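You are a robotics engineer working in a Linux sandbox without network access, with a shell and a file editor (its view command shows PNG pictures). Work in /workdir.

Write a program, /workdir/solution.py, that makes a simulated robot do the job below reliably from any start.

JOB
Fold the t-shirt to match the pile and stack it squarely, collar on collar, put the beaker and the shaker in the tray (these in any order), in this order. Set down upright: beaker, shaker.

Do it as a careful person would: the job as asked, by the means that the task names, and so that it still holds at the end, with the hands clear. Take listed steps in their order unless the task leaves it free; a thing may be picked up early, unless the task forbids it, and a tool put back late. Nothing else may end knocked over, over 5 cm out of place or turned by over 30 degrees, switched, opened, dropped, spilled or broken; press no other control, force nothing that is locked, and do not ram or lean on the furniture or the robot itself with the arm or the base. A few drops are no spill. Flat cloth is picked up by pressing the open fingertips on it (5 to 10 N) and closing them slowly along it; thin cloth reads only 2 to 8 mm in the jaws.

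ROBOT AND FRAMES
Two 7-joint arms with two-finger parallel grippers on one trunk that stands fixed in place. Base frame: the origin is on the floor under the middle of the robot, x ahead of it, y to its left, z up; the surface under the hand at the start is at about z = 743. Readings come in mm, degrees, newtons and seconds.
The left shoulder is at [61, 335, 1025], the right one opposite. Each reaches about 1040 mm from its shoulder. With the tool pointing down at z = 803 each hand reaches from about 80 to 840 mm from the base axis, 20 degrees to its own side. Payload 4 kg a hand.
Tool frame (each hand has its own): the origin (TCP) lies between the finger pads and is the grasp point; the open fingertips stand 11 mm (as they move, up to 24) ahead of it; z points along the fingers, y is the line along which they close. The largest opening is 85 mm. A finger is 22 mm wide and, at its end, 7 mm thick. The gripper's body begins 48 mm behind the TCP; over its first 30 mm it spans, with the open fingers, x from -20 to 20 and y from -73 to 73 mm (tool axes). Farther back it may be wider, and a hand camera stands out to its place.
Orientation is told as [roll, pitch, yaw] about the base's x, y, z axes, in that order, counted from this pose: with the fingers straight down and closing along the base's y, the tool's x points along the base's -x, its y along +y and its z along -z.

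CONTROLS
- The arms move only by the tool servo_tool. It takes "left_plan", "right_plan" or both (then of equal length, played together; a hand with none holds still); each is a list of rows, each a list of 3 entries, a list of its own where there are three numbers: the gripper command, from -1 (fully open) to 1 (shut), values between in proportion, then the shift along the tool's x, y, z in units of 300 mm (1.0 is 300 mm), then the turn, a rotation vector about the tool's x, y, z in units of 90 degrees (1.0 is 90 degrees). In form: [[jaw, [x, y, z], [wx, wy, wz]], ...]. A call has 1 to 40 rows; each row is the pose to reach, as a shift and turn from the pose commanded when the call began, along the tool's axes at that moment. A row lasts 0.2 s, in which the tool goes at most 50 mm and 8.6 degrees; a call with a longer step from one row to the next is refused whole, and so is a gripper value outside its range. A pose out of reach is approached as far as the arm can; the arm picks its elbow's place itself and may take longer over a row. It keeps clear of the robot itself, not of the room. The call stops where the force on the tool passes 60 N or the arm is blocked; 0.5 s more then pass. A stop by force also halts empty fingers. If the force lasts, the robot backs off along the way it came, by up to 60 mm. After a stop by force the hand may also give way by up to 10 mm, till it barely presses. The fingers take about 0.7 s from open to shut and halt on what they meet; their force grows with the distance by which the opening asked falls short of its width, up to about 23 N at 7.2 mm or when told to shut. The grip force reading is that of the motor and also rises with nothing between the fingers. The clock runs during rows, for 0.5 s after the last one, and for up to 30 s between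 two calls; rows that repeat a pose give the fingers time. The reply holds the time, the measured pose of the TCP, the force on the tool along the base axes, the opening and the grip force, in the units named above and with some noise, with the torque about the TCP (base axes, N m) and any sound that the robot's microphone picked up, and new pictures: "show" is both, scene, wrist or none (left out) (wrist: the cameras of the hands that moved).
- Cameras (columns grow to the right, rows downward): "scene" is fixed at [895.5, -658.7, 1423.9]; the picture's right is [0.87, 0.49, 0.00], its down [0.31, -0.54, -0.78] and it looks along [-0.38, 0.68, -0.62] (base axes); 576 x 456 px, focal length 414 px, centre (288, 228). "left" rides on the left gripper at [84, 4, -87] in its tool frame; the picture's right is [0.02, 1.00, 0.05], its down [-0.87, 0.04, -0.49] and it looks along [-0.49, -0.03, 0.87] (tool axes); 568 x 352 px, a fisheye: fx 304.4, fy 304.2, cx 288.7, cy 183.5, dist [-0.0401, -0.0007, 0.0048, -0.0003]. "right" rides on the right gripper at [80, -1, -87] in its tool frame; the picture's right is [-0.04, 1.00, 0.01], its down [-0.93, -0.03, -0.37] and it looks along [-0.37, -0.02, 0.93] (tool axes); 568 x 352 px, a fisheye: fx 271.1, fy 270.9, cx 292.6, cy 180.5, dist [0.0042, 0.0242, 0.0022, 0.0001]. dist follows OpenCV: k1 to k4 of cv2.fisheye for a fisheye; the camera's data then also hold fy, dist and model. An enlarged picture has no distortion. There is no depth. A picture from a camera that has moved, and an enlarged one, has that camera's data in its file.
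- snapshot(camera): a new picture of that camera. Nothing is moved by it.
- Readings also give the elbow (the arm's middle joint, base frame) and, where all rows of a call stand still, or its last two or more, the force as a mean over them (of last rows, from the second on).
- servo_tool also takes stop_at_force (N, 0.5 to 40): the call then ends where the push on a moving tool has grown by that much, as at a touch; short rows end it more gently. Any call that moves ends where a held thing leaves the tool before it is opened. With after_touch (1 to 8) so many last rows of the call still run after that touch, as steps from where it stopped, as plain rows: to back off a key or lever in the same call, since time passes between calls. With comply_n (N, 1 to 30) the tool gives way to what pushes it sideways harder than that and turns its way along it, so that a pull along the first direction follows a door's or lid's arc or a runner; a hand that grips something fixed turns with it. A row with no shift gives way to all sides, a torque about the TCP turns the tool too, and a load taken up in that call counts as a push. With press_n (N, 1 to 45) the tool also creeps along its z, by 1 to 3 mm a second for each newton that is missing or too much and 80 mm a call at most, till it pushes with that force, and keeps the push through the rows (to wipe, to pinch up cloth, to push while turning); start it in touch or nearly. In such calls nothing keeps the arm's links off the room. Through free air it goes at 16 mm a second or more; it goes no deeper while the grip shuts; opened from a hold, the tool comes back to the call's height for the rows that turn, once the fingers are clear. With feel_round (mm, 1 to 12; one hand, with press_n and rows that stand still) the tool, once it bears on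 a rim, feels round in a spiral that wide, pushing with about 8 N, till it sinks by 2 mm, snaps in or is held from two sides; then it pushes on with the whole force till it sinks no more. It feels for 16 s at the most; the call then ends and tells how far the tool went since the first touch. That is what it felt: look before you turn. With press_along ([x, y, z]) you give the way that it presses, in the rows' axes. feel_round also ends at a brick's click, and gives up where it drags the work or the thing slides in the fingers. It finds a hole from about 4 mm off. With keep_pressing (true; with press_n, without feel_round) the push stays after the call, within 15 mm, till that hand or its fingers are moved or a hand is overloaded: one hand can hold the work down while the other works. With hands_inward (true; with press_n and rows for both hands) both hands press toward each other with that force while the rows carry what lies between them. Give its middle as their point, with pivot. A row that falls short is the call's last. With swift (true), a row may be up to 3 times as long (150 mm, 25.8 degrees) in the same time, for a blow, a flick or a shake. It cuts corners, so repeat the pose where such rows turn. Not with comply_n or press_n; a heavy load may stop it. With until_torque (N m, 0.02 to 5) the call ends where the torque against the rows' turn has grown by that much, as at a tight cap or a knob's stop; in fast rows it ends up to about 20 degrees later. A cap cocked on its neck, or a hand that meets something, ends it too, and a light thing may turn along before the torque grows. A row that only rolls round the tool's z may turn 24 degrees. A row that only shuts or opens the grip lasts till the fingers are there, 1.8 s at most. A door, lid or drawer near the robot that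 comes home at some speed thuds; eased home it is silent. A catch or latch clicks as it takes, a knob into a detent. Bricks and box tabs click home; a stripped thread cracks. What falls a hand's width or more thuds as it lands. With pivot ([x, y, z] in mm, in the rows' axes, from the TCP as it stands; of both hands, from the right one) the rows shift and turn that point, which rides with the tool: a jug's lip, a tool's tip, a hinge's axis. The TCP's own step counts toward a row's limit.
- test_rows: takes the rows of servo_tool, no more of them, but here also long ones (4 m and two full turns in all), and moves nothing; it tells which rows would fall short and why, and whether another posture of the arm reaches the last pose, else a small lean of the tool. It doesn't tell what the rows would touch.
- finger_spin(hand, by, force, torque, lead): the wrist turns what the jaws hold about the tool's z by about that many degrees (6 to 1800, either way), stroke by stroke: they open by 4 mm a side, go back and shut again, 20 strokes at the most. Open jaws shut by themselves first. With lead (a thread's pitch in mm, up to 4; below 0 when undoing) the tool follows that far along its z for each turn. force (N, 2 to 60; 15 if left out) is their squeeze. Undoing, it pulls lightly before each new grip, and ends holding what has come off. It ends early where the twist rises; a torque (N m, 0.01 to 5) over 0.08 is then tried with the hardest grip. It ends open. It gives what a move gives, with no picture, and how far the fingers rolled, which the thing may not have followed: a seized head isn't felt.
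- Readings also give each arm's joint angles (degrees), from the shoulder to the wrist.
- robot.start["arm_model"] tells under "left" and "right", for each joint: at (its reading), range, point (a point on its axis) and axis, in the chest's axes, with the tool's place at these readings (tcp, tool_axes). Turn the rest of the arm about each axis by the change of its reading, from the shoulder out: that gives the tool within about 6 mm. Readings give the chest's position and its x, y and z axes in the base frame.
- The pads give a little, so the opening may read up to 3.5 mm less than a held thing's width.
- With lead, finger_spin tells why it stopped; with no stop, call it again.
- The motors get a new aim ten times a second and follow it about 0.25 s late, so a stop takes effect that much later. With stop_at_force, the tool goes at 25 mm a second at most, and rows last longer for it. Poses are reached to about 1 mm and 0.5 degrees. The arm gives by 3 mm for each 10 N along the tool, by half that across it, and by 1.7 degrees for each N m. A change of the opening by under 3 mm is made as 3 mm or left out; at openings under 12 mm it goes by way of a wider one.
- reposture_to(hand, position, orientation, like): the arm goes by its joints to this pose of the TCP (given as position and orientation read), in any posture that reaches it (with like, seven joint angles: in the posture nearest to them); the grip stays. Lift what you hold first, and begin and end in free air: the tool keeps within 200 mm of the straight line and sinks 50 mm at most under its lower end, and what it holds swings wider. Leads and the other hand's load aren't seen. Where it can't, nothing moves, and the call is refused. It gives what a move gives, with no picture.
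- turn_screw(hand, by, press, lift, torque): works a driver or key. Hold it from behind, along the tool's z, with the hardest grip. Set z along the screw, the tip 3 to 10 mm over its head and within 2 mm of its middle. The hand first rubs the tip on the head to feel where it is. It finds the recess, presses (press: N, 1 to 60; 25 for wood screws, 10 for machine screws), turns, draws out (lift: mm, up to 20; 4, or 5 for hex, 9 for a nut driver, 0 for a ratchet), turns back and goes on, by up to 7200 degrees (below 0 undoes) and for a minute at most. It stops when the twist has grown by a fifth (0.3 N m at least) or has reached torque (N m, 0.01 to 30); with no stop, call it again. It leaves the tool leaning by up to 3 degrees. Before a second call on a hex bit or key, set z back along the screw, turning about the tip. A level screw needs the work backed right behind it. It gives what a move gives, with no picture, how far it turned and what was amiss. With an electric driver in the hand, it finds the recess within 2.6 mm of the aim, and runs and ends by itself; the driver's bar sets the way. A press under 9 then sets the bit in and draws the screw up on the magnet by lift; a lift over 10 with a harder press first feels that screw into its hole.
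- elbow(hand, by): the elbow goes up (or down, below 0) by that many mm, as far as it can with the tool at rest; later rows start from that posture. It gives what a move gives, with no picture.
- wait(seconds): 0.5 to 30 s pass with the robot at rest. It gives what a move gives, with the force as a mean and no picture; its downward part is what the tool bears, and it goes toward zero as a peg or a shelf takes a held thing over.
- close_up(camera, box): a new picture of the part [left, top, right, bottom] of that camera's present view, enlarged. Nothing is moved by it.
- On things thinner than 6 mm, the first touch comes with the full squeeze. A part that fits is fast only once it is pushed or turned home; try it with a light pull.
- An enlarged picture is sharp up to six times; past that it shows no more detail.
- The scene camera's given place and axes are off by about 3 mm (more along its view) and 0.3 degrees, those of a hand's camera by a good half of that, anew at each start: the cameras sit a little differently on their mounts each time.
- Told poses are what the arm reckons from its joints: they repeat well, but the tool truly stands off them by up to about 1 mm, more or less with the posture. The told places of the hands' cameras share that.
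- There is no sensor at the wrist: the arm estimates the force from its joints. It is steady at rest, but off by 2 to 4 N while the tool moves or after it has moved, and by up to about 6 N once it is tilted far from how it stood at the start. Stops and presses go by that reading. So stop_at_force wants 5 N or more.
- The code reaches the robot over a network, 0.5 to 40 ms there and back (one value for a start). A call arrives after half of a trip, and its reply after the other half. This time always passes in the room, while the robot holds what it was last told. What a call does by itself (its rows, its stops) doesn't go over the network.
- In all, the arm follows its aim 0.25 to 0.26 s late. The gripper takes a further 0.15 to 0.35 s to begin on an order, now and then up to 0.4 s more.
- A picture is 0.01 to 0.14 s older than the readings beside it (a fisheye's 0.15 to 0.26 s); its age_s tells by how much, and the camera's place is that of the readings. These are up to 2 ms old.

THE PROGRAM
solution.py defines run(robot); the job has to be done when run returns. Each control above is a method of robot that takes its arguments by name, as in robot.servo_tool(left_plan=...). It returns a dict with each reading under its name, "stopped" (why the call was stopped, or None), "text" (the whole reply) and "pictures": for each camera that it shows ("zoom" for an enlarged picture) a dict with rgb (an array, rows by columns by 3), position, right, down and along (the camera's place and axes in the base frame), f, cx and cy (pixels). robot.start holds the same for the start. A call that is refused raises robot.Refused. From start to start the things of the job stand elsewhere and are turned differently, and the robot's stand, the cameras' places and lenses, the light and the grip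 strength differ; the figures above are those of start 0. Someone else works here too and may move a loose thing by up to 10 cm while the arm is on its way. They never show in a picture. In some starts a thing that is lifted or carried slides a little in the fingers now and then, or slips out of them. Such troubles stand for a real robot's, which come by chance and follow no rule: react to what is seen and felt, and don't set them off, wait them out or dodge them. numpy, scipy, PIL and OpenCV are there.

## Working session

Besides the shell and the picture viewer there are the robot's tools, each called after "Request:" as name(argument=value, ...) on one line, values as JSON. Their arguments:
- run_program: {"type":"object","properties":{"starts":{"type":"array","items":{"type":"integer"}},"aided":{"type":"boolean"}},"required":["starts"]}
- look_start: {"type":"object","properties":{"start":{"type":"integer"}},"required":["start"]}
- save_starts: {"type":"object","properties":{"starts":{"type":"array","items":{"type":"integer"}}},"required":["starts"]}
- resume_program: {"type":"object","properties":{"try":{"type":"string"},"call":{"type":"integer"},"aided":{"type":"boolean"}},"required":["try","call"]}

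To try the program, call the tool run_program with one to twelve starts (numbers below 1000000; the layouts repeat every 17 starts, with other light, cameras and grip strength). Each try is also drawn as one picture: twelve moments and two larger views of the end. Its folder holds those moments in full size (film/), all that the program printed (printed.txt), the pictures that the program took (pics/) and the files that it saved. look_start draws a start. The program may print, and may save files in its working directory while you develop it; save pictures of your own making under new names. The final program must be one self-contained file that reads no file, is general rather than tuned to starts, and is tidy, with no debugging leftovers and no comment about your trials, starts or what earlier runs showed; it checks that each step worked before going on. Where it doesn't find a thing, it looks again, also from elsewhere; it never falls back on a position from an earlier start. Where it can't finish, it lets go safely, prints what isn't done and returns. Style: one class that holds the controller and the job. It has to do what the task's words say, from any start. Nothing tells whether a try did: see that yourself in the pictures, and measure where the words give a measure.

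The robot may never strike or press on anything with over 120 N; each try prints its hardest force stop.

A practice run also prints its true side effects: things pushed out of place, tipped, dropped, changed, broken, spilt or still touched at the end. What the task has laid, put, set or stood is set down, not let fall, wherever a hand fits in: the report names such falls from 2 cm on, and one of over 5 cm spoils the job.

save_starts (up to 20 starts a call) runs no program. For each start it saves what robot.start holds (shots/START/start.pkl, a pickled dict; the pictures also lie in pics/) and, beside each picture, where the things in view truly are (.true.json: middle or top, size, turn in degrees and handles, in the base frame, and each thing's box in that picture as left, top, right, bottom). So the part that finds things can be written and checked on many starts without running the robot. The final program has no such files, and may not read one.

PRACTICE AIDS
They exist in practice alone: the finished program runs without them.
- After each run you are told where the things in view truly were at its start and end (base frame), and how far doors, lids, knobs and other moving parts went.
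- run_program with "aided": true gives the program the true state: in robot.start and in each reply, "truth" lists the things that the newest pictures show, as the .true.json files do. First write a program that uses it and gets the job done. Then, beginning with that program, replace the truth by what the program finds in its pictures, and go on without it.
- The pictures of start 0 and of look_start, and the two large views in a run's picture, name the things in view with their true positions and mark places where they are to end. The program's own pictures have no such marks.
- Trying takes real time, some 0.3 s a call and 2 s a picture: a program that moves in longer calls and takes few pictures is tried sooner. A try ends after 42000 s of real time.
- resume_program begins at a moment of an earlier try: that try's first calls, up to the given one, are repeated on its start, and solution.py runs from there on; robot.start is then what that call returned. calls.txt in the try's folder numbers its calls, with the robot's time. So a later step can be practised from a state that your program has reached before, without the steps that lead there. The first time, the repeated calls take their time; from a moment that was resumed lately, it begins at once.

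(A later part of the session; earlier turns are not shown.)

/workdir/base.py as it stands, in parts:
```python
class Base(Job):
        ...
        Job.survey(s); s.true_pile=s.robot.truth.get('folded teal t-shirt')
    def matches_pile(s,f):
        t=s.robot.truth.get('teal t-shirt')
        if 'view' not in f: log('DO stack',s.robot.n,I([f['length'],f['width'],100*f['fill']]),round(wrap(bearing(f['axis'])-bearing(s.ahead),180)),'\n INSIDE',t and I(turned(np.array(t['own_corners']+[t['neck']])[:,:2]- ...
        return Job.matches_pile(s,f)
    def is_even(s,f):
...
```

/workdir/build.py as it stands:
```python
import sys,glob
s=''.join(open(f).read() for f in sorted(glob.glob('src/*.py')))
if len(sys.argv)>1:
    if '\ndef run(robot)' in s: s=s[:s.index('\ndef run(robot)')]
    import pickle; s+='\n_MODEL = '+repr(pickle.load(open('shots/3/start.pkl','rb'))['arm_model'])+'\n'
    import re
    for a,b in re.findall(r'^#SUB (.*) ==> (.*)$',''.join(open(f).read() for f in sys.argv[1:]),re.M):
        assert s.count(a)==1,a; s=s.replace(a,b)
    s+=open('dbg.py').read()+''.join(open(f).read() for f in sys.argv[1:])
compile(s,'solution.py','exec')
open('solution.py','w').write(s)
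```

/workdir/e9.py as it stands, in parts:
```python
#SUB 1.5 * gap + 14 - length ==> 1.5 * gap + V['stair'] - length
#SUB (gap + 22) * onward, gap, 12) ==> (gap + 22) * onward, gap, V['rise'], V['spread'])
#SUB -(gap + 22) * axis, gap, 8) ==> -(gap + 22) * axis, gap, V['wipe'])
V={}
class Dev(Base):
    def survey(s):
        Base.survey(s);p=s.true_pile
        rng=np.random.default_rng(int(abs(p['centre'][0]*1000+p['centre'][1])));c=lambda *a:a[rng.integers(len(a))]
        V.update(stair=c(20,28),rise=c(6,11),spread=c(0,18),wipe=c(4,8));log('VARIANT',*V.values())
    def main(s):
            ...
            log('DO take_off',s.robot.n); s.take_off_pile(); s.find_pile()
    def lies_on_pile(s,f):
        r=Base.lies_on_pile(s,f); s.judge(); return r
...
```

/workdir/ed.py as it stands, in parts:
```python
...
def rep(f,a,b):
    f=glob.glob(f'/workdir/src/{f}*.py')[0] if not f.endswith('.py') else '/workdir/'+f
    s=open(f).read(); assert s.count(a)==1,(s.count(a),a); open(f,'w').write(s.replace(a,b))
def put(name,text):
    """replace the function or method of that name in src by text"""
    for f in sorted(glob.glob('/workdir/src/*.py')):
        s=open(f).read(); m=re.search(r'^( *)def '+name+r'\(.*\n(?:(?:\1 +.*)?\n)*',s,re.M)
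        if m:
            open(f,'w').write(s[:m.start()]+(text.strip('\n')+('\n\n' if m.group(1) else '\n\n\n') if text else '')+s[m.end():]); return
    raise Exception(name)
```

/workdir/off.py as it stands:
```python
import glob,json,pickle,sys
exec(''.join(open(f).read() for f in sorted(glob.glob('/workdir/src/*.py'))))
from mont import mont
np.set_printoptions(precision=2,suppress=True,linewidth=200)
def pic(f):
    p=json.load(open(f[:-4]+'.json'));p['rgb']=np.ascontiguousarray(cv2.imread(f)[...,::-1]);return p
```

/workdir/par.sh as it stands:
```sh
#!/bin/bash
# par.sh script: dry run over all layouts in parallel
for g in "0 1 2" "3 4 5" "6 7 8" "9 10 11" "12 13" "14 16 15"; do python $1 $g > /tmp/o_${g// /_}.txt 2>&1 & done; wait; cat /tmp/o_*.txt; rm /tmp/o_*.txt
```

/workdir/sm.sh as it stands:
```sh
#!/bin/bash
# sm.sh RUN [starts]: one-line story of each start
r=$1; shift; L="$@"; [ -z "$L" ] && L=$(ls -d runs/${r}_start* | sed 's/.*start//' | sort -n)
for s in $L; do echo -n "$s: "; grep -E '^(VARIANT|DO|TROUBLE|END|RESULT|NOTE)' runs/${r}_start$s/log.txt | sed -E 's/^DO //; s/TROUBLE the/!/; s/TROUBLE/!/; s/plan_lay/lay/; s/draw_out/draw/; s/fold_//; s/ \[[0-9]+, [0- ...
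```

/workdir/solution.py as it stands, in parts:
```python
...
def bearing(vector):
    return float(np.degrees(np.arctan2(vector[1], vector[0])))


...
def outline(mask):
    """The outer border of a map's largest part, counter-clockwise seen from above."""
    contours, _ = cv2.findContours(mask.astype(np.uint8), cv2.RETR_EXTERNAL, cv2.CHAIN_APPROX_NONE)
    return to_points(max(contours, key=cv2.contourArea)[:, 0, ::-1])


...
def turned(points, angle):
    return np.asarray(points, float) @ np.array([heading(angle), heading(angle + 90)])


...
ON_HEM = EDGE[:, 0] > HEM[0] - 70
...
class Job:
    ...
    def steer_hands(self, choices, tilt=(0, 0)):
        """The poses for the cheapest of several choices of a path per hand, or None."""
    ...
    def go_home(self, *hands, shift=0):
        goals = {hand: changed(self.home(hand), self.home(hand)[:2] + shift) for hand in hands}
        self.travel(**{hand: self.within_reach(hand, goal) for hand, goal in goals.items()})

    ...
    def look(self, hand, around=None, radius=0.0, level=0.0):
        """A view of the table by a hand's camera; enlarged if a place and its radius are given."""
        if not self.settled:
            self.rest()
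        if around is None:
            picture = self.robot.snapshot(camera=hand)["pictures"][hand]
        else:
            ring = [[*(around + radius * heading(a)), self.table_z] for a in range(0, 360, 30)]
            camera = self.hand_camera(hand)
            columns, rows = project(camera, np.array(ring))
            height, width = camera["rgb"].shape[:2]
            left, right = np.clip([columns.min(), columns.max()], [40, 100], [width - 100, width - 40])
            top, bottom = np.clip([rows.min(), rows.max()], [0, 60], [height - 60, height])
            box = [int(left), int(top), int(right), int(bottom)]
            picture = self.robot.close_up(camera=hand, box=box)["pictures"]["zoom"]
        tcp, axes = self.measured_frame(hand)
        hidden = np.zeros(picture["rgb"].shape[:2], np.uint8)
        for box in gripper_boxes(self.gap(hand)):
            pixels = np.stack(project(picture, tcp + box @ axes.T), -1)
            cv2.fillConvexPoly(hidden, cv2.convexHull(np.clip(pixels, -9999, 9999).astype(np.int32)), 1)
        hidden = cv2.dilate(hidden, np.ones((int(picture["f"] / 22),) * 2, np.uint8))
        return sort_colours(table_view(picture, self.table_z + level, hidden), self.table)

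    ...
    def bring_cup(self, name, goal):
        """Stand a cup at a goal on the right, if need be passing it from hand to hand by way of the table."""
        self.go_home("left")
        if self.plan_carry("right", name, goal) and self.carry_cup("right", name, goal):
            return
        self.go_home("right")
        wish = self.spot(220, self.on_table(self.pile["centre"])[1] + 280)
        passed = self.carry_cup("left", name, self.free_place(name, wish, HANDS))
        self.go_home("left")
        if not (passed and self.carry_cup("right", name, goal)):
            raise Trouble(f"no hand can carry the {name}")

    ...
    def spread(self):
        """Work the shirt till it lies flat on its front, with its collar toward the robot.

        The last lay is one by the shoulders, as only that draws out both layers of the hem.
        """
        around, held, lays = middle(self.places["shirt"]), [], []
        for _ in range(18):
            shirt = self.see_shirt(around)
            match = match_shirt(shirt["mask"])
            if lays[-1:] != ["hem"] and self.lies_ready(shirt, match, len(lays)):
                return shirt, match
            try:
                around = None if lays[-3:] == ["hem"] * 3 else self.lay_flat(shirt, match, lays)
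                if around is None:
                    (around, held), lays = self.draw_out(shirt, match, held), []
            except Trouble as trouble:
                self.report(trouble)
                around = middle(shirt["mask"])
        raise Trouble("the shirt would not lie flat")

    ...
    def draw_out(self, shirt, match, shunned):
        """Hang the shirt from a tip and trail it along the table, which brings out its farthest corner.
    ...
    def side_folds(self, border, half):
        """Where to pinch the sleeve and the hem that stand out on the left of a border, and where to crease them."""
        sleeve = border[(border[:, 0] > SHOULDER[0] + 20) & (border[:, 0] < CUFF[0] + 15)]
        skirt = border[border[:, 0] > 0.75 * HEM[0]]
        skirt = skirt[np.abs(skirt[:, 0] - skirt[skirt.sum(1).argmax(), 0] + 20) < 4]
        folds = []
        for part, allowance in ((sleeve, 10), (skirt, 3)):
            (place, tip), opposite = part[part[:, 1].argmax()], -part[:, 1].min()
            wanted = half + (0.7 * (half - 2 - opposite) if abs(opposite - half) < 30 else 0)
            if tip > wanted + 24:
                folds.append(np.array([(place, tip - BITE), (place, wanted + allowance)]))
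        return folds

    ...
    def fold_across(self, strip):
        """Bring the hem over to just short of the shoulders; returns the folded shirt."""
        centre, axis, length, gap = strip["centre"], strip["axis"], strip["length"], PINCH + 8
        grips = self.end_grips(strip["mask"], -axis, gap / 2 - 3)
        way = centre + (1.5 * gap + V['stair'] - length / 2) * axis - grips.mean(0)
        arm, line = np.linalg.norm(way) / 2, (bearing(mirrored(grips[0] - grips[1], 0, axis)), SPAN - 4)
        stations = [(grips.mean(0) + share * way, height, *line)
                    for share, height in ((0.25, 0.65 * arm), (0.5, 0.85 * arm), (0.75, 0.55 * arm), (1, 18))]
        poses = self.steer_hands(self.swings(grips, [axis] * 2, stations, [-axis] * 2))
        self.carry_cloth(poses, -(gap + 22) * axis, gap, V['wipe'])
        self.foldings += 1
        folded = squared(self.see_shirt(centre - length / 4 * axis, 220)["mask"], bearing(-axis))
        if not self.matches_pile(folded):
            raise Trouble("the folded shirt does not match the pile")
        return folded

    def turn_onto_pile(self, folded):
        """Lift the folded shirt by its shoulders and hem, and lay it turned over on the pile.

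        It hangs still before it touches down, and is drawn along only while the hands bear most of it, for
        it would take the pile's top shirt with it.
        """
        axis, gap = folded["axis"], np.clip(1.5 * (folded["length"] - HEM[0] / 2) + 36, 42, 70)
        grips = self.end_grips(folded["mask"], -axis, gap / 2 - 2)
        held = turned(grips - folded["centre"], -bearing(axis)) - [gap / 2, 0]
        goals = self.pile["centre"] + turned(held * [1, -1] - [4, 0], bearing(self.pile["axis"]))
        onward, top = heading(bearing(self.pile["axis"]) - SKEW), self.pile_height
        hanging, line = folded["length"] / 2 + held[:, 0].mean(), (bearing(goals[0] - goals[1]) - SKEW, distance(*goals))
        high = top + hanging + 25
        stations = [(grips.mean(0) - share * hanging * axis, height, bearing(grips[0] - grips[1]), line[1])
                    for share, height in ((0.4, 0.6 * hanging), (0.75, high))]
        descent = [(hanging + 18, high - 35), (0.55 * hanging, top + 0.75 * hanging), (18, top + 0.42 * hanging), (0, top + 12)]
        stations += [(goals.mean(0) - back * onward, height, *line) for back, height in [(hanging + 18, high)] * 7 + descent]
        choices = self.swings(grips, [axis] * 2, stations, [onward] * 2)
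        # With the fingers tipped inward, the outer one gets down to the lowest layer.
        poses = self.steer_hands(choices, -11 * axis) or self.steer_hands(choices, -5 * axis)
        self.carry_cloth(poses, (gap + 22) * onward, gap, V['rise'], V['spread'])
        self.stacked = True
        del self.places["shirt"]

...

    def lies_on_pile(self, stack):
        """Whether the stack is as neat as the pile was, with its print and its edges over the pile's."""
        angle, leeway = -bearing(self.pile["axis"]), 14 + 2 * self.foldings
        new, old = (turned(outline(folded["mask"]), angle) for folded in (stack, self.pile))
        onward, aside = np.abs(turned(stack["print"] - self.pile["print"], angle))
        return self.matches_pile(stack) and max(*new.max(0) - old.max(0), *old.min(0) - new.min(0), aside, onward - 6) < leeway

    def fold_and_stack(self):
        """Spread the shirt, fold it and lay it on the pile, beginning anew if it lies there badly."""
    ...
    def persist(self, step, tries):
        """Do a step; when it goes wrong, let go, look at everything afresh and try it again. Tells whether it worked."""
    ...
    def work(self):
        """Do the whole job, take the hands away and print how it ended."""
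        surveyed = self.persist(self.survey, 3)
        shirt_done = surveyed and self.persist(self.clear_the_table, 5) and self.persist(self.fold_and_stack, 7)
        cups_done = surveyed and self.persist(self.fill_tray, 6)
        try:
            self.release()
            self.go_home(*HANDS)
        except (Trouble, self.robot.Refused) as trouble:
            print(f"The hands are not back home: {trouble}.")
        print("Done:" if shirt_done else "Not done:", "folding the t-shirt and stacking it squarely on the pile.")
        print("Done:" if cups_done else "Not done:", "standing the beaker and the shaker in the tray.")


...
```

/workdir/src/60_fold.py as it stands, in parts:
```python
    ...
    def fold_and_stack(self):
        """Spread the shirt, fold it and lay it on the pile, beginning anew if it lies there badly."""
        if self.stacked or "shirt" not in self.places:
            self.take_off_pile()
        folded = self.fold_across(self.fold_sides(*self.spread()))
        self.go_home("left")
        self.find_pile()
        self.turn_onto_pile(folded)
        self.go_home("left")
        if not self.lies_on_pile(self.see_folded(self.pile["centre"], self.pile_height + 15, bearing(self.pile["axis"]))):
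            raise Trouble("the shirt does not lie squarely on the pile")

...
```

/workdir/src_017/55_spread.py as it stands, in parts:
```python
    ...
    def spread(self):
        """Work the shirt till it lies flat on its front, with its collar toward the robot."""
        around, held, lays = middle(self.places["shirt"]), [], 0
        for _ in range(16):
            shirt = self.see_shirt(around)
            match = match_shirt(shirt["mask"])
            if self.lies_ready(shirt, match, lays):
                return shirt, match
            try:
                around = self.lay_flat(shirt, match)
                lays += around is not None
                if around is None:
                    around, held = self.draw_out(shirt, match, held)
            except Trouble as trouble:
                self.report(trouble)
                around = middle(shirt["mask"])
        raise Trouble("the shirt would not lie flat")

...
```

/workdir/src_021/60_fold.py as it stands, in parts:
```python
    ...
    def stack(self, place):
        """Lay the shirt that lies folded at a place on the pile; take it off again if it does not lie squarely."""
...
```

```bash
cd /workdir && cp -r src src_023 && cat > p.py <<'E'
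from ed import *
rep('60','''        for part, allowance in ((sleeve, 10), (skirt, 3)):
            (place, tip), opposite = part[part[:, 1].argmax()], -part[:, 1].min()
            wanted = half + (0.7 * (half - 2 - opposite) if abs(opposite - half) < 30 else 0)
''','''        for part, wanted, allowance in ((sleeve, half - 3, 10), (skirt, half - 7, 3)):
            (place, tip), opposite = part[part[:, 1].argmax()], -part[:, 1].min()
            if abs(opposite - wanted) < 30:
                wanted += 0.7 * (wanted - 2 - opposite)
''')
rep('60','''stand out on the left of a border, and where to crease them."""''','''stand out on the left of a border, and where to crease them.

        The hem is made a little narrower than the chest, so that it will hide under it.
        """''')
rep('60','1.5 * gap + 14 - length','1.5 * gap + 22 - length')
rep('60','-(gap + 22) * axis, gap, 8)','-(gap + 22) * axis, gap, 4)')
rep('60','(gap + 22) * onward, gap, 12)','(gap + 22) * onward, gap, 11)')
rep('60','held * [1, -1] - [4, 0]','held * [1, -1] - [1, 0]')
rep('60','if not self.matches_pile(folded):','if not self.matches_pile(folded, spare=15):')
put('matches_pile','''    def matches_pile(self, folded, spare=0.0):
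        """Whether a folded shirt is square and has the pile's size, with some length to spare."""
        misfit = max(abs(folded["length"] - spare - self.pile["length"]), abs(folded["width"] - self.pile["width"]))
        return misfit < self.leeway() + 4 and folded["fill"] > 0.95 - self.leeway() / 200

    def leeway(self):
        """How far the shirt's edges may lie from the pile's; each folding so far allows a little more."""
        return min(14 + 2 * self.foldings, 22)
''')
put('lies_on_pile','''    def lies_on_pile(self, stack):
        """Whether the stack is as neat as the pile was, with its print and its edges over the pile's."""
        angle = -bearing(self.pile["axis"])
        new, old = (turned(outline(folded["mask"]), angle) for folded in (stack, self.pile))
        overhang = max(*new.max(0) - old.max(0), *old.min(0) - new.min(0))
        onward, aside = np.abs(turned(stack["print"] - self.pile["print"], angle))
        return self.matches_pile(stack) and max(overhang, aside, onward - 4) < self.leeway()
''')
rep('60','self.persist(self.fold_and_stack, 7)','self.persist(self.fold_and_stack, 6)')
rep('55','for _ in range(18):','for _ in range(16):')
rep('55','''                if around is None:
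                    (around, held), lays = self.draw_out(shirt, match, held), []
''','''                if around is None:
                    if lays[-1:] == ["hem"]:  # the body may be rolled round, which gives the hem false corners
                        held = match["edge"][ON_HEM]
                    (around, held), lays = self.draw_out(shirt, match, held), []
''')
rep('55','''        self.go_home("right")
        poses = self.steer_hands([{"left": path}])''','''        self.go_home("right", shift=-200 * self.along)
        poses = self.steer_hands([{"left": path}])''')
E
python p.py && python - <<'E'
import re
t=open('/workdir/e9.py').read()
t=re.sub(r'(#SUB.*\n)+',"""#SUB (sleeve, half - 3, 10), (skirt, half - 7, 3) ==> (sleeve, half - V['sleeve'], 10), (skirt, half - V['hem'], 3)
#SUB length / 2) * axis - grips.mean(0) ==> length / 2) * axis - grips.mean(0) + V['bias'] * self.along
""",t)
t=t.replace("stair=c(20,28),rise=c(6,11),spread=c(0,18),wipe=c(4,8)","sleeve=c(2,4),hem=c(5,8),bias=c(0,4)").replace('<3900:','<0:').replace('>4200','>4600')
open('/workdir/e9.py','w').write(t)
t=open('/workdir/base.py').read()
t=t.replace('def matches_pile(s,f):','def matches_pile(s,f,**k):').replace('Job.matches_pile(s,f)','Job.matches_pile(s,f,**k)')
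open('/workdir/base.py','w').write(t)
E
python build.py && timeout 550 ./par.sh t6.py 2>&1 | cut -c1-150 | tail -22; python build.py base.py e9.py; grep -n "V\['" solution.py | cut -c1-160
```

```text
1 | _flat l[-7,0][-97,0] r[51,30][-39,30] r16 | _over l[6,22][6,22] r[6,22][6,22] r11 | _over l[-4,30][16,30] r[6,38][6,38] r31 | cross l[-64,22][-104
2 | _flat l[-25,0][-115,0] r[32,8][-58,8] r13 | _over l[-12,22][-12,22] r[-12,38][-12,38] r14 | _over l[-12,22][-12,22] r[-12,38][-12,38] r14 | cross 
12 | _flat l[-12,0][-102,0] r[55,38][-35,38] r25 | _over l[11,22][11,22] r[31,30][-9,30] r21 | _over l[11,15][11,15] r[11,38][11,38] r24 | cross l[-79
13 | _flat l[-24,0][-114,0] r[44,22][-46,22] r53 | _over l[-1,22][-1,22] r[-1,22][-1,22] r11 | _over l[-1,22][-1,22] r[-1,22][-1,22] r13 | cross l[-81
14 | _flat l[-7,22][-97,22] r[62,22][-28,22] r48 | _over l[16,0][16,0] r[16,38][16,38] r14 | _over l[6,22][26,22] r[16,22][16,22] r34 | cross l[106,0]
16 | _flat l[-17,0][-107,0] r[52,22][-38,22] r42 | _over l[26,38][-14,38] r[16,30][-4,30] r54 | _over l[6,30][6,30] r[6,8][6,22] r16 | cross l[-84,8][
Traceback (most recent call last):
  File "/workdir/t6.py", line 38, in <module>
    j=layout(n); a=bearing(j.ahead); neck=j.spot(j.margin()+5,max(j.lane()[0]+263,0)); print(n,end='')
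  File "/workdir/t6.py", line 32, in layout
    p=T['folded teal t-shirt']; j=J(r); j.ahead=heading(p['yaw']+90); j.along=left_of(j.ahead); c=np.array(p['centre'][:2])
      ~^^^^^^^^^^^^^^^^^^^^^^^
KeyError: 'folded teal t-shirt'
3 | _flat l[-24,0][-114,0] r[32,22][-58,22] r23 ease left -4.6 follow | _over l[-2,15][-2,30] r[8,30][-12,30] r14 | _over l[-12,30][8,30] r[-12,15][8,
4 | _flat l[-27,0][-117,0] r[28,0][-62,0] r15 | _over l[-25,38][-15,30] r[-35,38][5,38] r27 | _over l[-25,38][-15,30] r[-35,38][5,38] r30 | cross l[-7
5 | _flat l[-15,0][-105,0] r[33,38][-57,38] r25 | _over l[-3,38][-3,38] r[7,38][-3,38] r10 | _over l[-3,38][-3,38] r[7,38][-3,38] r10 | cross l[-43,45
6 | _flat l[-21,0][-111,0] r[37,8][-53,8] r11 | _over l[-8,22][-8,22] r[-8,38][-8,38] r23 | _over l[-8,22][-8,22] r[-8,38][-8,38] r23 | cross l[-78,38
7 | _flat l[-14,0][-104,0] r[53,22][-37,22] r14 | _over l[9,0][9,0] r[9,38][59,45] r11 | _over l[-1,22][19,22] r[9,8][9,22] r22 | cross l[89,0][109,0]
8 | _flat l[-20,0][-110,0] r[47,8][-43,8] r16 | _over l[14,15][-6,30] r[14,30][-6,30] r14 | _over l[4,30][4,30] r[4,15][4,22] r10 | cross l[-76,8][-96
9 | _flat l[-12,0][-102,0] r[55,30][-35,30] r11 | _over l[10,38][10,38] r[10,22][10,22] r16 | _over l[10,38][0,30] r[10,22][10,22] r21 | cross l[-70,1
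10 | _flat l[-20,0][-110,0] r[49,30][-41,30] r20 ease left -4.2 follow | _over l[4,38][-6,45] r[14,45][-6,45] r19 | _over l[-6,45][-36,45] r[4,0][4,0]
11 | _flat l[-15,0][-105,0] r[43,30][-47,30] r36 | _over l[-13,38][7,38] r[-3,30][7,38] r15 | _over l[-3,38][-13,38] r[-3,38][-3,38] r15 | cross l[-53
1478:        for part, wanted, allowance in ((sleeve, half - V['sleeve'], 10), (skirt, half - V['hem'], 3)):
1519:        way = centre + (1.5 * gap + 22 - length / 2) * axis - grips.mean(0) + V['bias'] * self.along
1761:#SUB (sleeve, half - 3, 10), (skirt, half - 7, 3) ==> (sleeve, half - V['sleeve'], 10), (skirt, half - V['hem'], 3)
1762:#SUB length / 2) * axis - grips.mean(0) ==> length / 2) * axis - grips.mean(0) + V['bias'] * self.along
```

```bash
cd /workdir && sed -i 's/spare=15/spare=20/' src/60_fold.py && python build.py base.py e9.py && python -c "import ast;ast.parse(open('solution.py').read())"
```

```text
(no output)
```

Request:
run_program(starts=[47,48,49,50,51,52,53,54,55,56,57,58], aided=true)

```text
start 47: the program ran to its end; ended at 1029 s after 424 calls; force stops 0; side effects: none; picture: runs/024_start47/film.png
truly, at the start (base frame, mm): teal t-shirt middle [424.0, 287.0, 777.0], its own corners (two of the hem, then the upper outer ends) [[399.0, 245.0, 745.0], [408.0, 311.0, 745.0], [406.0, 381.0, 746.0], [451.0, 213.0, 745.0]], the middle of its top edge [420.0, 324.0, 796.0], 19% lying open; beaker middle [611.0, 234.0, 772.0], turned 33.0 degrees; tray top [606.0, -349.0, 749.0], turned -94.0 degrees; shaker middle [674.0, 361.0, 780.0], turned -138.0 degrees; folded teal t-shirt middle [390.0, -325.0, 775.0], turned -89.0 degrees; folded teal t-shirt middle [403.0, -319.0, 754.0], turned -91.0 degrees; tray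 middle [606.0, -349.0, 751.0], turned -94.0 degrees
truly, at the end (base frame, mm): teal t-shirt middle [447.0, 109.0, 765.0], its own corners (two of the hem, then the upper outer ends) [[449.0, 16.0, 754.0], [367.0, -31.0, 746.0], [493.0, 25.0, 747.0], [489.0, 159.0, 765.0]], the middle of its top edge [535.0, 177.0, 749.0], 27% lying open; beaker middle [741.0, -460.0, 772.0], turned -16.0 degrees; tray top [606.0, -349.0, 749.0], turned -94.0 degrees; shaker middle [749.0, -333.0, 780.0], turned -159.0 degrees
e Exception('time')
                                        ^^^^^^^^^^^^^^^^^^^^^^^
Exception: time

start 48: the program ran to its end; ended at 524 s after 256 calls; force stops 0; side effects: none; picture: runs/024_start48/film.png
truly, at the start (base frame, mm): teal t-shirt middle [412.0, 173.0, 782.0], its own corners (two of the hem, then the upper outer ends) [[406.0, 125.0, 750.0], [388.0, 189.0, 750.0], [356.0, 252.0, 750.0], [467.0, 118.0, 750.0]], the middle of its top edge [393.0, 206.0, 801.0], 19% lying open; beaker middle [445.0, 434.0, 775.0], turned 93.0 degrees; tray top [776.0, -359.0, 754.0], turned -62.0 degrees; shaker middle [626.0, 306.0, 788.0], turned -155.0 degrees; folded teal t-shirt middle [539.0, -346.0, 780.0], turned -72.0 degrees; folded teal t-shirt middle [549.0, -336.0, 759.0], turned -74.0 degrees
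truly, at the end (base frame, mm): teal t-shirt middle [528.0, -354.0, 804.0], its own corners (two of the hem, then the upper outer ends) [[600.0, -300.0, 800.0], [610.0, -389.0, 804.0], [543.0, -304.0, 801.0], [545.0, -365.0, 800.0]], the middle of its top edge [628.0, -322.0, 802.0], 27% lying open; beaker middle [758.0, -329.0, 780.0], turned 37.0 degrees; tray top [776.0, -359.0, 754.0], turned -62.0 degrees; shaker middle [795.0, -397.0, 793.0], turned -126.0 degrees
Done: folding the t-shirt and stacking it squarely on the pile.
Done: standing the beaker and the shaker in the tray.

start 49: the program ran to its end; ended at 912 s after 434 calls; force stops 0; side effects: none; picture: runs/024_start49/film.png
truly, at the start (base frame, mm): teal t-shirt middle [522.0, 445.0, 775.0], its own corners (two of the hem, then the upper outer ends) [[506.0, 399.0, 743.0], [501.0, 465.0, 743.0], [484.0, 534.0, 743.0], [563.0, 379.0, 742.0]], the middle of its top edge [510.0, 481.0, 793.0], 18% lying open; beaker middle [775.0, 289.0, 770.0], turned 6.0 degrees; tray top [750.0, -243.0, 746.0], turned -80.0 degrees; shaker middle [661.0, 382.0, 781.0], turned -11.0 degrees; folded teal t-shirt middle [539.0, -276.0, 772.0], turned -86.0 degrees; folded teal t-shirt middle [550.0, -270.0, 751.0], turned -88.0 degrees
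truly, at the end (base frame, mm): teal t-shirt middle [525.0, -287.0, 797.0], its own corners (two of the hem, then the upper outer ends) [[607.0, -234.0, 797.0], [628.0, -297.0, 799.0], [543.0, -248.0, 788.0], [555.0, -331.0, 797.0]], the middle of its top edge [623.0, -269.0, 797.0], 25% lying open; beaker middle [755.0, -275.0, 774.0], turned 62.0 degrees; tray top [751.0, -243.0, 746.0], turned -80.0 degrees; shaker middle [745.0, -206.0, 786.0], turned -59.0 degrees
Done: folding the t-shirt and stacking it squarely on the pile.
Done: standing the beaker and the shaker in the tray.

start 50: the program ran to its end; ended at 604 s after 311 calls; force stops 0; side effects: none; picture: runs/024_start50/film.png
truly, at the start (base frame, mm): teal t-shirt middle [399.0, 292.0, 774.0], its own corners (two of the hem, then the upper outer ends) [[366.0, 256.0, 742.0], [389.0, 319.0, 742.0], [401.0, 388.0, 742.0], [411.0, 215.0, 742.0]], the middle of its top edge [403.0, 330.0, 793.0], 18% lying open; beaker middle [608.0, 256.0, 771.0], turned 132.0 degrees; tray top [620.0, -410.0, 745.0], turned -82.0 degrees; shaker middle [530.0, 246.0, 780.0], turned -142.0 degrees; folded teal t-shirt middle [425.0, -431.0, 772.0], turned -82.0 degrees; folded teal t-shirt middle [436.0, -424.0, 751.0], turned -84.0 degrees
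truly, at the end (base frame, mm): teal t-shirt middle [412.0, -439.0, 797.0], its own corners (two of the hem, then the upper outer ends) [[500.0, -395.0, 792.0], [505.0, -442.0, 793.0], [398.0, -438.0, 810.0], [417.0, -443.0, 787.0]], the middle of its top edge [516.0, -425.0, 794.0], 25% lying open; beaker middle [614.0, -375.0, 776.0], turned 163.0 degrees; tray top [620.0, -410.0, 745.0], turned -82.0 degrees; shaker middle [626.0, -448.0, 785.0], turned -132.0 degrees
Done: folding the t-shirt and stacking it squarely on the pile.
Done: standing the beaker and the shaker in the tray.

start 51: the program ran to its end; ended at 1029 s after 477 calls; force stops 0; side effects: none; picture: runs/024_start51/film.png
truly, at the start (base frame, mm): teal t-shirt middle [475.0, 452.0, 776.0], its own corners (two of the hem, then the upper outer ends) [[474.0, 404.0, 744.0], [449.0, 466.0, 744.0], [413.0, 526.0, 744.0], [535.0, 402.0, 744.0]], the middle of its top edge [453.0, 483.0, 795.0], 18% lying open; beaker middle [627.0, 324.0, 773.0], turned -146.0 degrees; tray top [701.0, -247.0, 748.0], turned -99.0 degrees; shaker middle [686.0, 497.0, 779.0], turned -111.0 degrees; folded teal t-shirt middle [482.0, -285.0, 774.0], turned -84.0 degrees; folded teal t-shirt middle [494.0, -278.0, 753.0], turned -87.0 degrees
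truly, at the end (base frame, mm): teal t-shirt middle [481.0, -289.0, 797.0], its own corners (two of the hem, then the upper outer ends) [[563.0, -257.0, 794.0], [576.0, -329.0, 794.0], [485.0, -298.0, 794.0], [509.0, -333.0, 799.0]], the middle of its top edge [584.0, -264.0, 795.0], 27% lying open; beaker middle [696.0, -286.0, 777.0], turned -86.0 degrees; tray top [701.0, -247.0, 748.0], turned -99.0 degrees; shaker middle [708.0, -211.0, 784.0], turned -172.0 degrees
Done: folding the t-shirt and stacking it squarely on the pile.
Done: standing the beaker and the shaker in the tray.

start 52: the program ran to its end; ended at 853 s after 360 calls; force stops 0; side effects: none; picture: runs/024_start52/film.png
truly, at the start (base frame, mm): teal t-shirt middle [473.0, 433.0, 777.0], its own corners (two of the hem, then the upper outer ends) [[442.0, 395.0, 745.0], [460.0, 459.0, 745.0], [468.0, 529.0, 745.0], [489.0, 356.0, 744.0]], the middle of its top edge [474.0, 471.0, 795.0], 18% lying open; beaker middle [609.0, 349.0, 771.0], turned 33.0 degrees; tray top [759.0, -273.0, 748.0], turned -65.0 degrees; shaker middle [740.0, 248.0, 782.0], turned 101.0 degrees; folded teal t-shirt middle [545.0, -305.0, 774.0], turned -81.0 degrees; folded teal t-shirt middle [554.0, -299.0, 753.0], turned -84.0 degrees
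truly, at the end (base frame, mm): teal t-shirt middle [519.0, 59.0, 756.0], its own corners (two of the hem, then the upper outer ends) [[411.0, 80.0, 752.0], [421.0, 29.0, 747.0], [482.0, 37.0, 751.0], [514.0, 21.0, 752.0]], the middle of its top edge [414.0, 41.0, 745.0], 27% lying open; beaker middle [895.0, -228.0, 771.0], turned 22.0 degrees; tray top [759.0, -273.0, 748.0], turned -65.0 degrees; shaker middle [889.0, -402.0, 782.0], turned 61.0 degrees
e Exception('time')
                                        ^^^^^^^^^^^^^^^^^^^^^^^
Exception: time

start 53: the program ran to its end; ended at 709 s after 312 calls; force stops 0; side effects: none; picture: runs/024_start53/film.png
truly, at the start (base frame, mm): teal t-shirt middle [582.0, 338.0, 764.0], its own corners (two of the hem, then the upper outer ends) [[553.0, 299.0, 732.0], [569.0, 363.0, 732.0], [574.0, 433.0, 732.0], [602.0, 262.0, 732.0]], the middle of its top edge [582.0, 376.0, 783.0], 19% lying open; beaker middle [707.0, 174.0, 760.0], turned 42.0 degrees; tray top [606.0, -423.0, 736.0], turned -102.0 degrees; shaker middle [795.0, 263.0, 771.0], turned 44.0 degrees; folded teal t-shirt middle [424.0, -380.0, 762.0], turned -99.0 degrees; folded teal t-shirt middle [437.0, -377.0, 741.0], turned -102.0 degrees; tray middle [606.0, -423.0, 738.0], turned -102.0 degrees
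truly, at the end (base frame, mm): teal t-shirt middle [422.0, -382.0, 785.0], its own corners (two of the hem, then the upper outer ends) [[509.0, -381.0, 783.0], [500.0, -434.0, 781.0], [476.0, -388.0, 784.0], [416.0, -374.0, 787.0]], the middle of its top edge [521.0, -405.0, 781.0], 26% lying open; beaker middle [598.0, -460.0, 765.0], turned -26.0 degrees; tray top [606.0, -423.0, 736.0], turned -102.0 degrees; shaker middle [615.0, -388.0, 776.0], turned -7.0 degrees
Done: folding the t-shirt and stacking it squarely on the pile.
Done: standing the beaker and the shaker in the tray.

start 54: the program ran to its end; ended at 583 s after 270 calls; force stops 0; side effects: none; picture: runs/024_start54/film.png
truly, at the start (base frame, mm): teal t-shirt middle [455.0, 174.0, 777.0], its own corners (two of the hem, then the upper outer ends) [[425.0, 136.0, 745.0], [442.0, 200.0, 745.0], [449.0, 270.0, 745.0], [473.0, 98.0, 744.0]], the middle of its top edge [456.0, 212.0, 795.0], 18% lying open; beaker middle [641.0, 331.0, 772.0], turned 57.0 degrees; tray top [661.0, -432.0, 748.0], turned -72.0 degrees; shaker middle [621.0, 55.0, 780.0], turned -51.0 degrees; folded teal t-shirt middle [438.0, -470.0, 774.0], turned -89.0 degrees
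truly, at the end (base frame, mm): teal t-shirt middle [418.0, -478.0, 798.0], its own corners (two of the hem, then the upper outer ends) [[508.0, -461.0, 797.0], [510.0, -494.0, 795.0], [403.0, -477.0, 805.0], [432.0, -469.0, 791.0]], the middle of its top edge [522.0, -462.0, 789.0], 25% lying open; beaker middle [648.0, -397.0, 777.0], turned 76.0 degrees; tray top [661.0, -432.0, 748.0], turned -72.0 degrees; shaker middle [674.0, -471.0, 785.0], turned 28.0 degrees
Done: folding the t-shirt and stacking it squarely on the pile.
Done: standing the beaker and the shaker in the tray.

start 55: the program ran to its end; ended at 527 s after 253 calls; force stops 0; side effects: none; picture: runs/024_start55/film.png
truly, at the start (base frame, mm): teal t-shirt middle [533.0, 222.0, 774.0], its own corners (two of the hem, then the upper outer ends) [[512.0, 178.0, 742.0], [514.0, 245.0, 742.0], [505.0, 314.0, 742.0], [567.0, 152.0, 742.0]], the middle of its top edge [525.0, 259.0, 793.0], 18% lying open; beaker middle [756.0, 92.0, 769.0], turned 60.0 degrees; tray top [545.0, -509.0, 745.0], turned -112.0 degrees; shaker middle [669.0, -2.0, 778.0], turned -35.0 degrees; folded teal t-shirt middle [348.0, -492.0, 772.0], turned -103.0 degrees; folded teal t-shirt middle [358.0, -492.0, 751.0], turned -105.0 degrees; tray middle [545.0, -509.0, 748.0], turned -112.0 degrees
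truly, at the end (base frame, mm): teal t-shirt middle [343.0, -488.0, 796.0], its own corners (two of the hem, then the upper outer ends) [[448.0, -486.0, 798.0], [426.0, -524.0, 793.0], [333.0, -472.0, 797.0], [370.0, -478.0, 789.0]], the middle of its top edge [430.0, -539.0, 797.0], 25% lying open; beaker middle [559.0, -473.0, 774.0], turned 91.0 degrees; tray top [545.0, -509.0, 745.0], turned -112.0 degrees; shaker middle [533.0, -544.0, 783.0], turned -98.0 degrees
Done: folding the t-shirt and stacking it squarely on the pile.
Done: standing the beaker and the shaker in the tray.

start 56: the program ran to its end; ended at 951 s after 438 calls; force stops 0; side effects: none; picture: runs/024_start56/film.png
truly, at the start (base frame, mm): teal t-shirt middle [579.0, 180.0, 778.0], its own corners (two of the hem, then the upper outer ends) [[563.0, 134.0, 746.0], [559.0, 200.0, 746.0], [542.0, 269.0, 746.0], [621.0, 114.0, 745.0]], the middle of its top edge [567.0, 216.0, 796.0], 18% lying open; beaker middle [752.0, 394.0, 770.0], turned 89.0 degrees; tray top [765.0, -435.0, 749.0], turned -96.0 degrees; shaker middle [701.0, 235.0, 780.0], turned 171.0 degrees
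truly, at the end (base frame, mm): teal t-shirt middle [550.0, -484.0, 799.0], its own corners (two of the hem, then the upper outer ends) [[642.0, -456.0, 795.0], [642.0, -517.0, 797.0], [561.0, -437.0, 800.0], [553.0, -485.0, 791.0]], the middle of its top edge [639.0, -500.0, 816.0], 27% lying open; beaker middle [769.0, -398.0, 775.0], turned 34.0 degrees; tray top [766.0, -435.0, 749.0], turned -96.0 degrees; shaker middle [762.0, -474.0, 785.0], turned 163.0 degrees
Done: folding the t-shirt and stacking it squarely on the pile.
Done: standing the beaker and the shaker in the tray.

start 57: the program ran to its end; ended at 640 s after 312 calls; force stops 0; side effects: none; picture: runs/024_start57/film.png
truly, at the start (base frame, mm): teal t-shirt middle [556.0, 302.0, 772.0], its own corners (two of the hem, then the upper outer ends) [[521.0, 268.0, 740.0], [547.0, 329.0, 740.0], [564.0, 398.0, 740.0], [563.0, 224.0, 740.0]], the middle of its top edge [562.0, 339.0, 791.0], 18% lying open; beaker middle [715.0, 256.0, 766.0], turned -9.0 degrees; tray top [617.0, -420.0, 744.0], turned -102.0 degrees; shaker middle [659.0, 397.0, 776.0], turned 170.0 degrees; folded teal t-shirt middle [418.0, -400.0, 770.0], turned -95.0 degrees; folded teal t-shirt middle [428.0, -397.0, 749.0], turned -98.0 degrees
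truly, at the end (base frame, mm): teal t-shirt middle [408.0, -398.0, 794.0], its own corners (two of the hem, then the upper outer ends) [[500.0, -403.0, 793.0], [504.0, -427.0, 798.0], [408.0, -436.0, 794.0], [418.0, -422.0, 789.0]], the middle of its top edge [503.0, -410.0, 798.0], 25% lying open; beaker middle [609.0, -460.0, 771.0], turned -1.0 degrees; tray top [617.0, -420.0, 744.0], turned -102.0 degrees; shaker middle [628.0, -386.0, 781.0], turned 118.0 degrees
Done: folding the t-shirt and stacking it squarely on the pile.
Done: standing the beaker and the shaker in the tray.

start 58: the program ran to its end; ended at 576 s after 281 calls; force stops 0; side effects: none; picture: runs/024_start58/film.png
truly, at the start (base frame, mm): teal t-shirt middle [377.0, 420.0, 778.0], its own corners (two of the hem, then the upper outer ends) [[368.0, 372.0, 746.0], [354.0, 437.0, 746.0], [329.0, 503.0, 746.0], [428.0, 360.0, 746.0]], the middle of its top edge [361.0, 454.0, 797.0], 19% lying open; beaker middle [536.0, 270.0, 775.0], turned 18.0 degrees; tray top [665.0, -284.0, 750.0], turned -75.0 degrees; shaker middle [641.0, 426.0, 781.0], turned 69.0 degrees; folded teal t-shirt middle [477.0, -355.0, 776.0], turned -78.0 degrees; folded teal t-shirt middle [488.0, -346.0, 755.0], turned -81.0 degrees; tray middle [665.0, -284.0, 752.0], turned -75.0 degrees
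truly, at the end (base frame, mm): teal t-shirt middle [475.0, -359.0, 799.0], its own corners (two of the hem, then the upper outer ends) [[537.0, -316.0, 801.0], [562.0, -361.0, 798.0], [481.0, -361.0, 793.0], [502.0, -384.0, 810.0]], the middle of its top edge [576.0, -331.0, 796.0], 27% lying open; beaker middle [677.0, -320.0, 780.0], turned 69.0 degrees; tray top [665.0, -284.0, 750.0], turned -75.0 degrees; shaker middle [654.0, -249.0, 786.0], turned -11.0 degrees
Done: folding the t-shirt and stacking it squarely on the pile.
Done: standing the beaker and the shaker in the tray.
```

```bash
cd /workdir; W=64 ./sm.sh 024 | sed 's/;over [0-9]*//g; s/NOTE //g; s/shirt does not lie squarely on the pile/pile/g' | head -14; python al.py 024 47 49 51 52 54 56
```

```text
47: V 4 8 4;draw 79 -0.01;lay 106 0.37 H 0 1;lay 119 0.6 S 0 1;[10,17,31,14,6];sides 131 0.72;strip [437,185,94] True;across 155;stack 168 [221,186,92] 6 ;! folded shirt does not match the pile;draw 186 0.22;draw 203 0.06;draw 220 0.03;draw 249 0.25;lay 275 0.44 S 0 -1;[36,54,54,15,7];lay 287 0.5 S 0 1;[91,91,91,15,1];lay 299 0.62 H 0 1;lay 312 0.72 S 0 1;[9,9,22,12,2];sides 324 0.88;strip [439,180,94] True;across 349;stack 362 [231,182,91] 1 ;piled [212,199,84] [-6,-6] 20 False;RESULT [[-105,87],[-75,-82],[89,-69],[85,91],[76,8]] top 49.0;! pile;END w6146;
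48: V 2 5 4;draw 76 0.04;lay 101 0.42 H 0 1;lay 113 0.78 S 0 1;[2,6,14,20,-3];sides 125 0.87;strip [448,196,91] True;across 149;stack 162 [249,199,91] 4 ;piled [229,198,92] [2,-6] 17 True;RESULT [[-114,85],[-104,-100],[87,-89],[89,86],[92,-5]] top 36.0;fill_tray 194;END w2897;
49: V 4 5 4;draw 91 0.0;lay 116 0.53 S 0 -1;[18,30,30,20,-2];lay 130 0.49 H 0 1;lay 142 0.77 S 0 1;[9,16,18,21,0];sides 154 0.81;strip [445,179,91] True;across 178;stack 190 [238,180,91] -4 ;piled [229,198,81] [-18,-1] 15 False;RESULT [[-93,72],[-113,-94],[90,-77],[67,71],[62,-4]] top 49.0;! pile;draw 250 0.09;lay 277 0.3 S 0 1;lay 277 0.3 S 90 1;[26,26,26,23,92];lay 289 0.69 S 0 1;[14,16,26,17,-1];sides 303 0.68;strip [437,179,93] True;across 327;stack 341 [234,184,93] -1 ;piled [227,192,88] [-14,2] 20 True;RESULT [[-111,63],[-92,-107],[101,-78],[78,84],[84,1]] top 44.0;fill_tray 371;END w4675;
50: V 2 5 4;! shaker did not get to its place;draw 130 0.03;lay 156 0.4 H 0 1;lay 168 0.72 S 0 1;[4,4,28,9,-2];sides 180 0.89;strip [448,183,94] True;across 204;stack 217 [242,182,92] 1 ;piled [224,185,90] [-2,-4] 10 True;RESULT [[-109,73],[-103,-97],[88,-79],[88,77],[91,-7]] top 39.0;fill_tray 248;END w2988;
51: V 2 8 0;draw 99 -0.04;lay 126 0.27 H 0 -1;lay 126 0.27 H 90 -1;lay 139 0.81 S 0 -1;[10,15,20,19,3];sides 152 0.81;strip [432,192,94] True;across 176;stack 189 [231,195,93] 1 ;piled [228,199,92] [25,6] 16 False;RESULT [[-78,107],[-98,-78],[93,-99],[110,87],[104,2]] top 36.0;! pile;draw 249 0.02;draw 277 0.21;lay 304 0.34 S 0 1;lay 304 0.34 S 90 1;[20,20,20,17,93];lay 317 0.75 H 0 1;lay 329 0.73 S 0 1;[10,12,22,17,4];sides 341 0.87;strip [445,189,92] True;across 365;stack 378 [234,198,91] -11 ;piled [227,207,91] [15,8] 16 True;RESULT [[-87,97],[-101,-92],[92,-95],[112,80],[104,10]] top 36.0;fill_tray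 409;END w4897;
52: V 4 8 4;draw 72 0.03;lay 98 0.37 H 0 1;lay 110 0.72 S 0 1;[6,8,22,9,0];sides 122 0.86;strip [444,182,90] False;! shirt's sides did not fold straight;lay 163 0.34 S 0 1;lay 163 0.34 S 90 1;lay 163 0.34 S 90 -1;lay 163 0.34 S 0 -1;lay 163 0.34 S 180 1;lay 163 0.34 S 180 -1;draw 163 0.34;lay 190 0.38 H 0 -1;lay 202 0.37 S 0 -1;lay 202 0.37 S 90 -1;[54,54,54,12,101];lay 214 0.6 H 0 1;draw 226 0.28;lay 250 0.35 S 0 1;lay 250 0.35 S 90 1;[22,22,64,9,103];lay 262 0.56 S 0 1;[11,16,70,13,-2];lay 275 0.71 H 0 1;lay 287 0.73 S 0 1;[6,10,59,16,0];sides 299 0.79;strip [436,192,93] True;across 323;stack 338 [221,199,91] 1 ;! folded shirt does not match the pile;END w4937;
53: V 4 5 0;draw 74 0.01;draw 102 0.22;lay 126 0.49 S 0 1;lay 126 0.49 S 90 1;[6,6,22,20,86];lay 141 0.87 S 0 1;[22,22,22,17,0];lay 153 0.68 H 0 1;lay 166 0.76 S 0 1;[2,2,54,16,-4];sides 178 0.64;strip [444,188,94] True;across 208;stack 220 [240,189,94] -4 ;piled [220,191,93] [13,-3] 8 True;RESULT [[-87,96],[-100,-87],[92,-94],[112,75],[100,-10]] top 38.;fill_tray 251;END w3900;
54: V 4 8 0;draw 73 -0.02;lay 100 0.4 H 0 1;lay 113 0.72 S 0 1;[3,4,56,13,-2];lay 125 0.74 S 0 1;[4,8,48,11,-4];sides 137 0.79;strip [444,181,94] True;across 162;stack 176 [242,182,93] 3 ;piled [237,189,91] [-4,-2] 17 True;RESULT [[-117,75],[-113,-98],[85,-78],[90,78],[84,7]] top 34.0;fill_tray 208;END w3282;
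55: V 4 5 4;draw 73 0.02;lay 98 0.43 H 0 1;lay 110 0.75 S 0 1;[6,8,31,10,-2];sides 122 0.86;strip [446,191,88] True;across 146;stack 159 [232,187,91] 5 ;piled [215,187,92] [3,-16] 7 True;RESULT [[-90,-75],[78,-98],[95,87],[-94,92],[90,-27]] top 38.0;fill_tray 192;END w3005;
56: V 4 8 0;draw 112 -0.0;draw 136 0.24;lay 159 0.47 S 0 1;lay 159 0.47 S 90 1;[10,13,34,11,88];lay 171 0.81 S 0 1;[9,12,13,24,0];sides 183 0.84;strip [451,169,88] False;! shirt's sides did not fold straight;lay 232 0.35 S 0 -1;lay 232 0.35 S 90 -1;lay 232 0.35 S 90 1;lay 232 0.35 S 0 1;lay 232 0.35 S 180 -1;lay 232 0.35 S 180 1;draw 232 0.35;lay 255 0.43 H 0 -1;lay 268 0.69 S 0 1;[59,59,59,20,-5];lay 280 0.49 H 0 1;lay 292 0.79 S 0 1;[4,4,14,20,-4];sides 304 0.77;strip [447,187,94] True;across 328;stack 340 [240,194,91] -5 ;piled [220,194,92] [-18,-14] 11 True;RESULT [[-105,100],[-113,-87],[87,-87],[83,87],[70,-16]] top 46.;fill_tray 373;END w4609;
57: V 2 8 0;! shaker did not get to its place;draw 102 0.04;draw 129 0.17;lay 156 0.5 H 0 1;lay 168 0.76 S 0 1;[4,6,34,11,2];sides 180 0.81;strip [448,185,91] True;across 205;stack 219 [237,183,92] 0 ;piled [215,184,92] [-8,2] 6 True;RESULT [[-101,89],[-108,-81],[96,-81],[95,79],[86,-3]] top 40.0;fill_tray 250;END w3523;
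58: V 4 8 0;draw 97 0.03;lay 123 0.37 H 0 1;lay 135 0.77 S 0 1;[6,6,26,8,1];sides 147 0.89;strip [439,191,92] True;across 172;stack 186 [248,189,92] 1 ;piled [225,188,94] [10,-4] 10 True;RESULT [[-98,86],[-96,-95],[105,-84],[100,82],[102,3]] top 34.0;fill_tray 217;END w3025;
```

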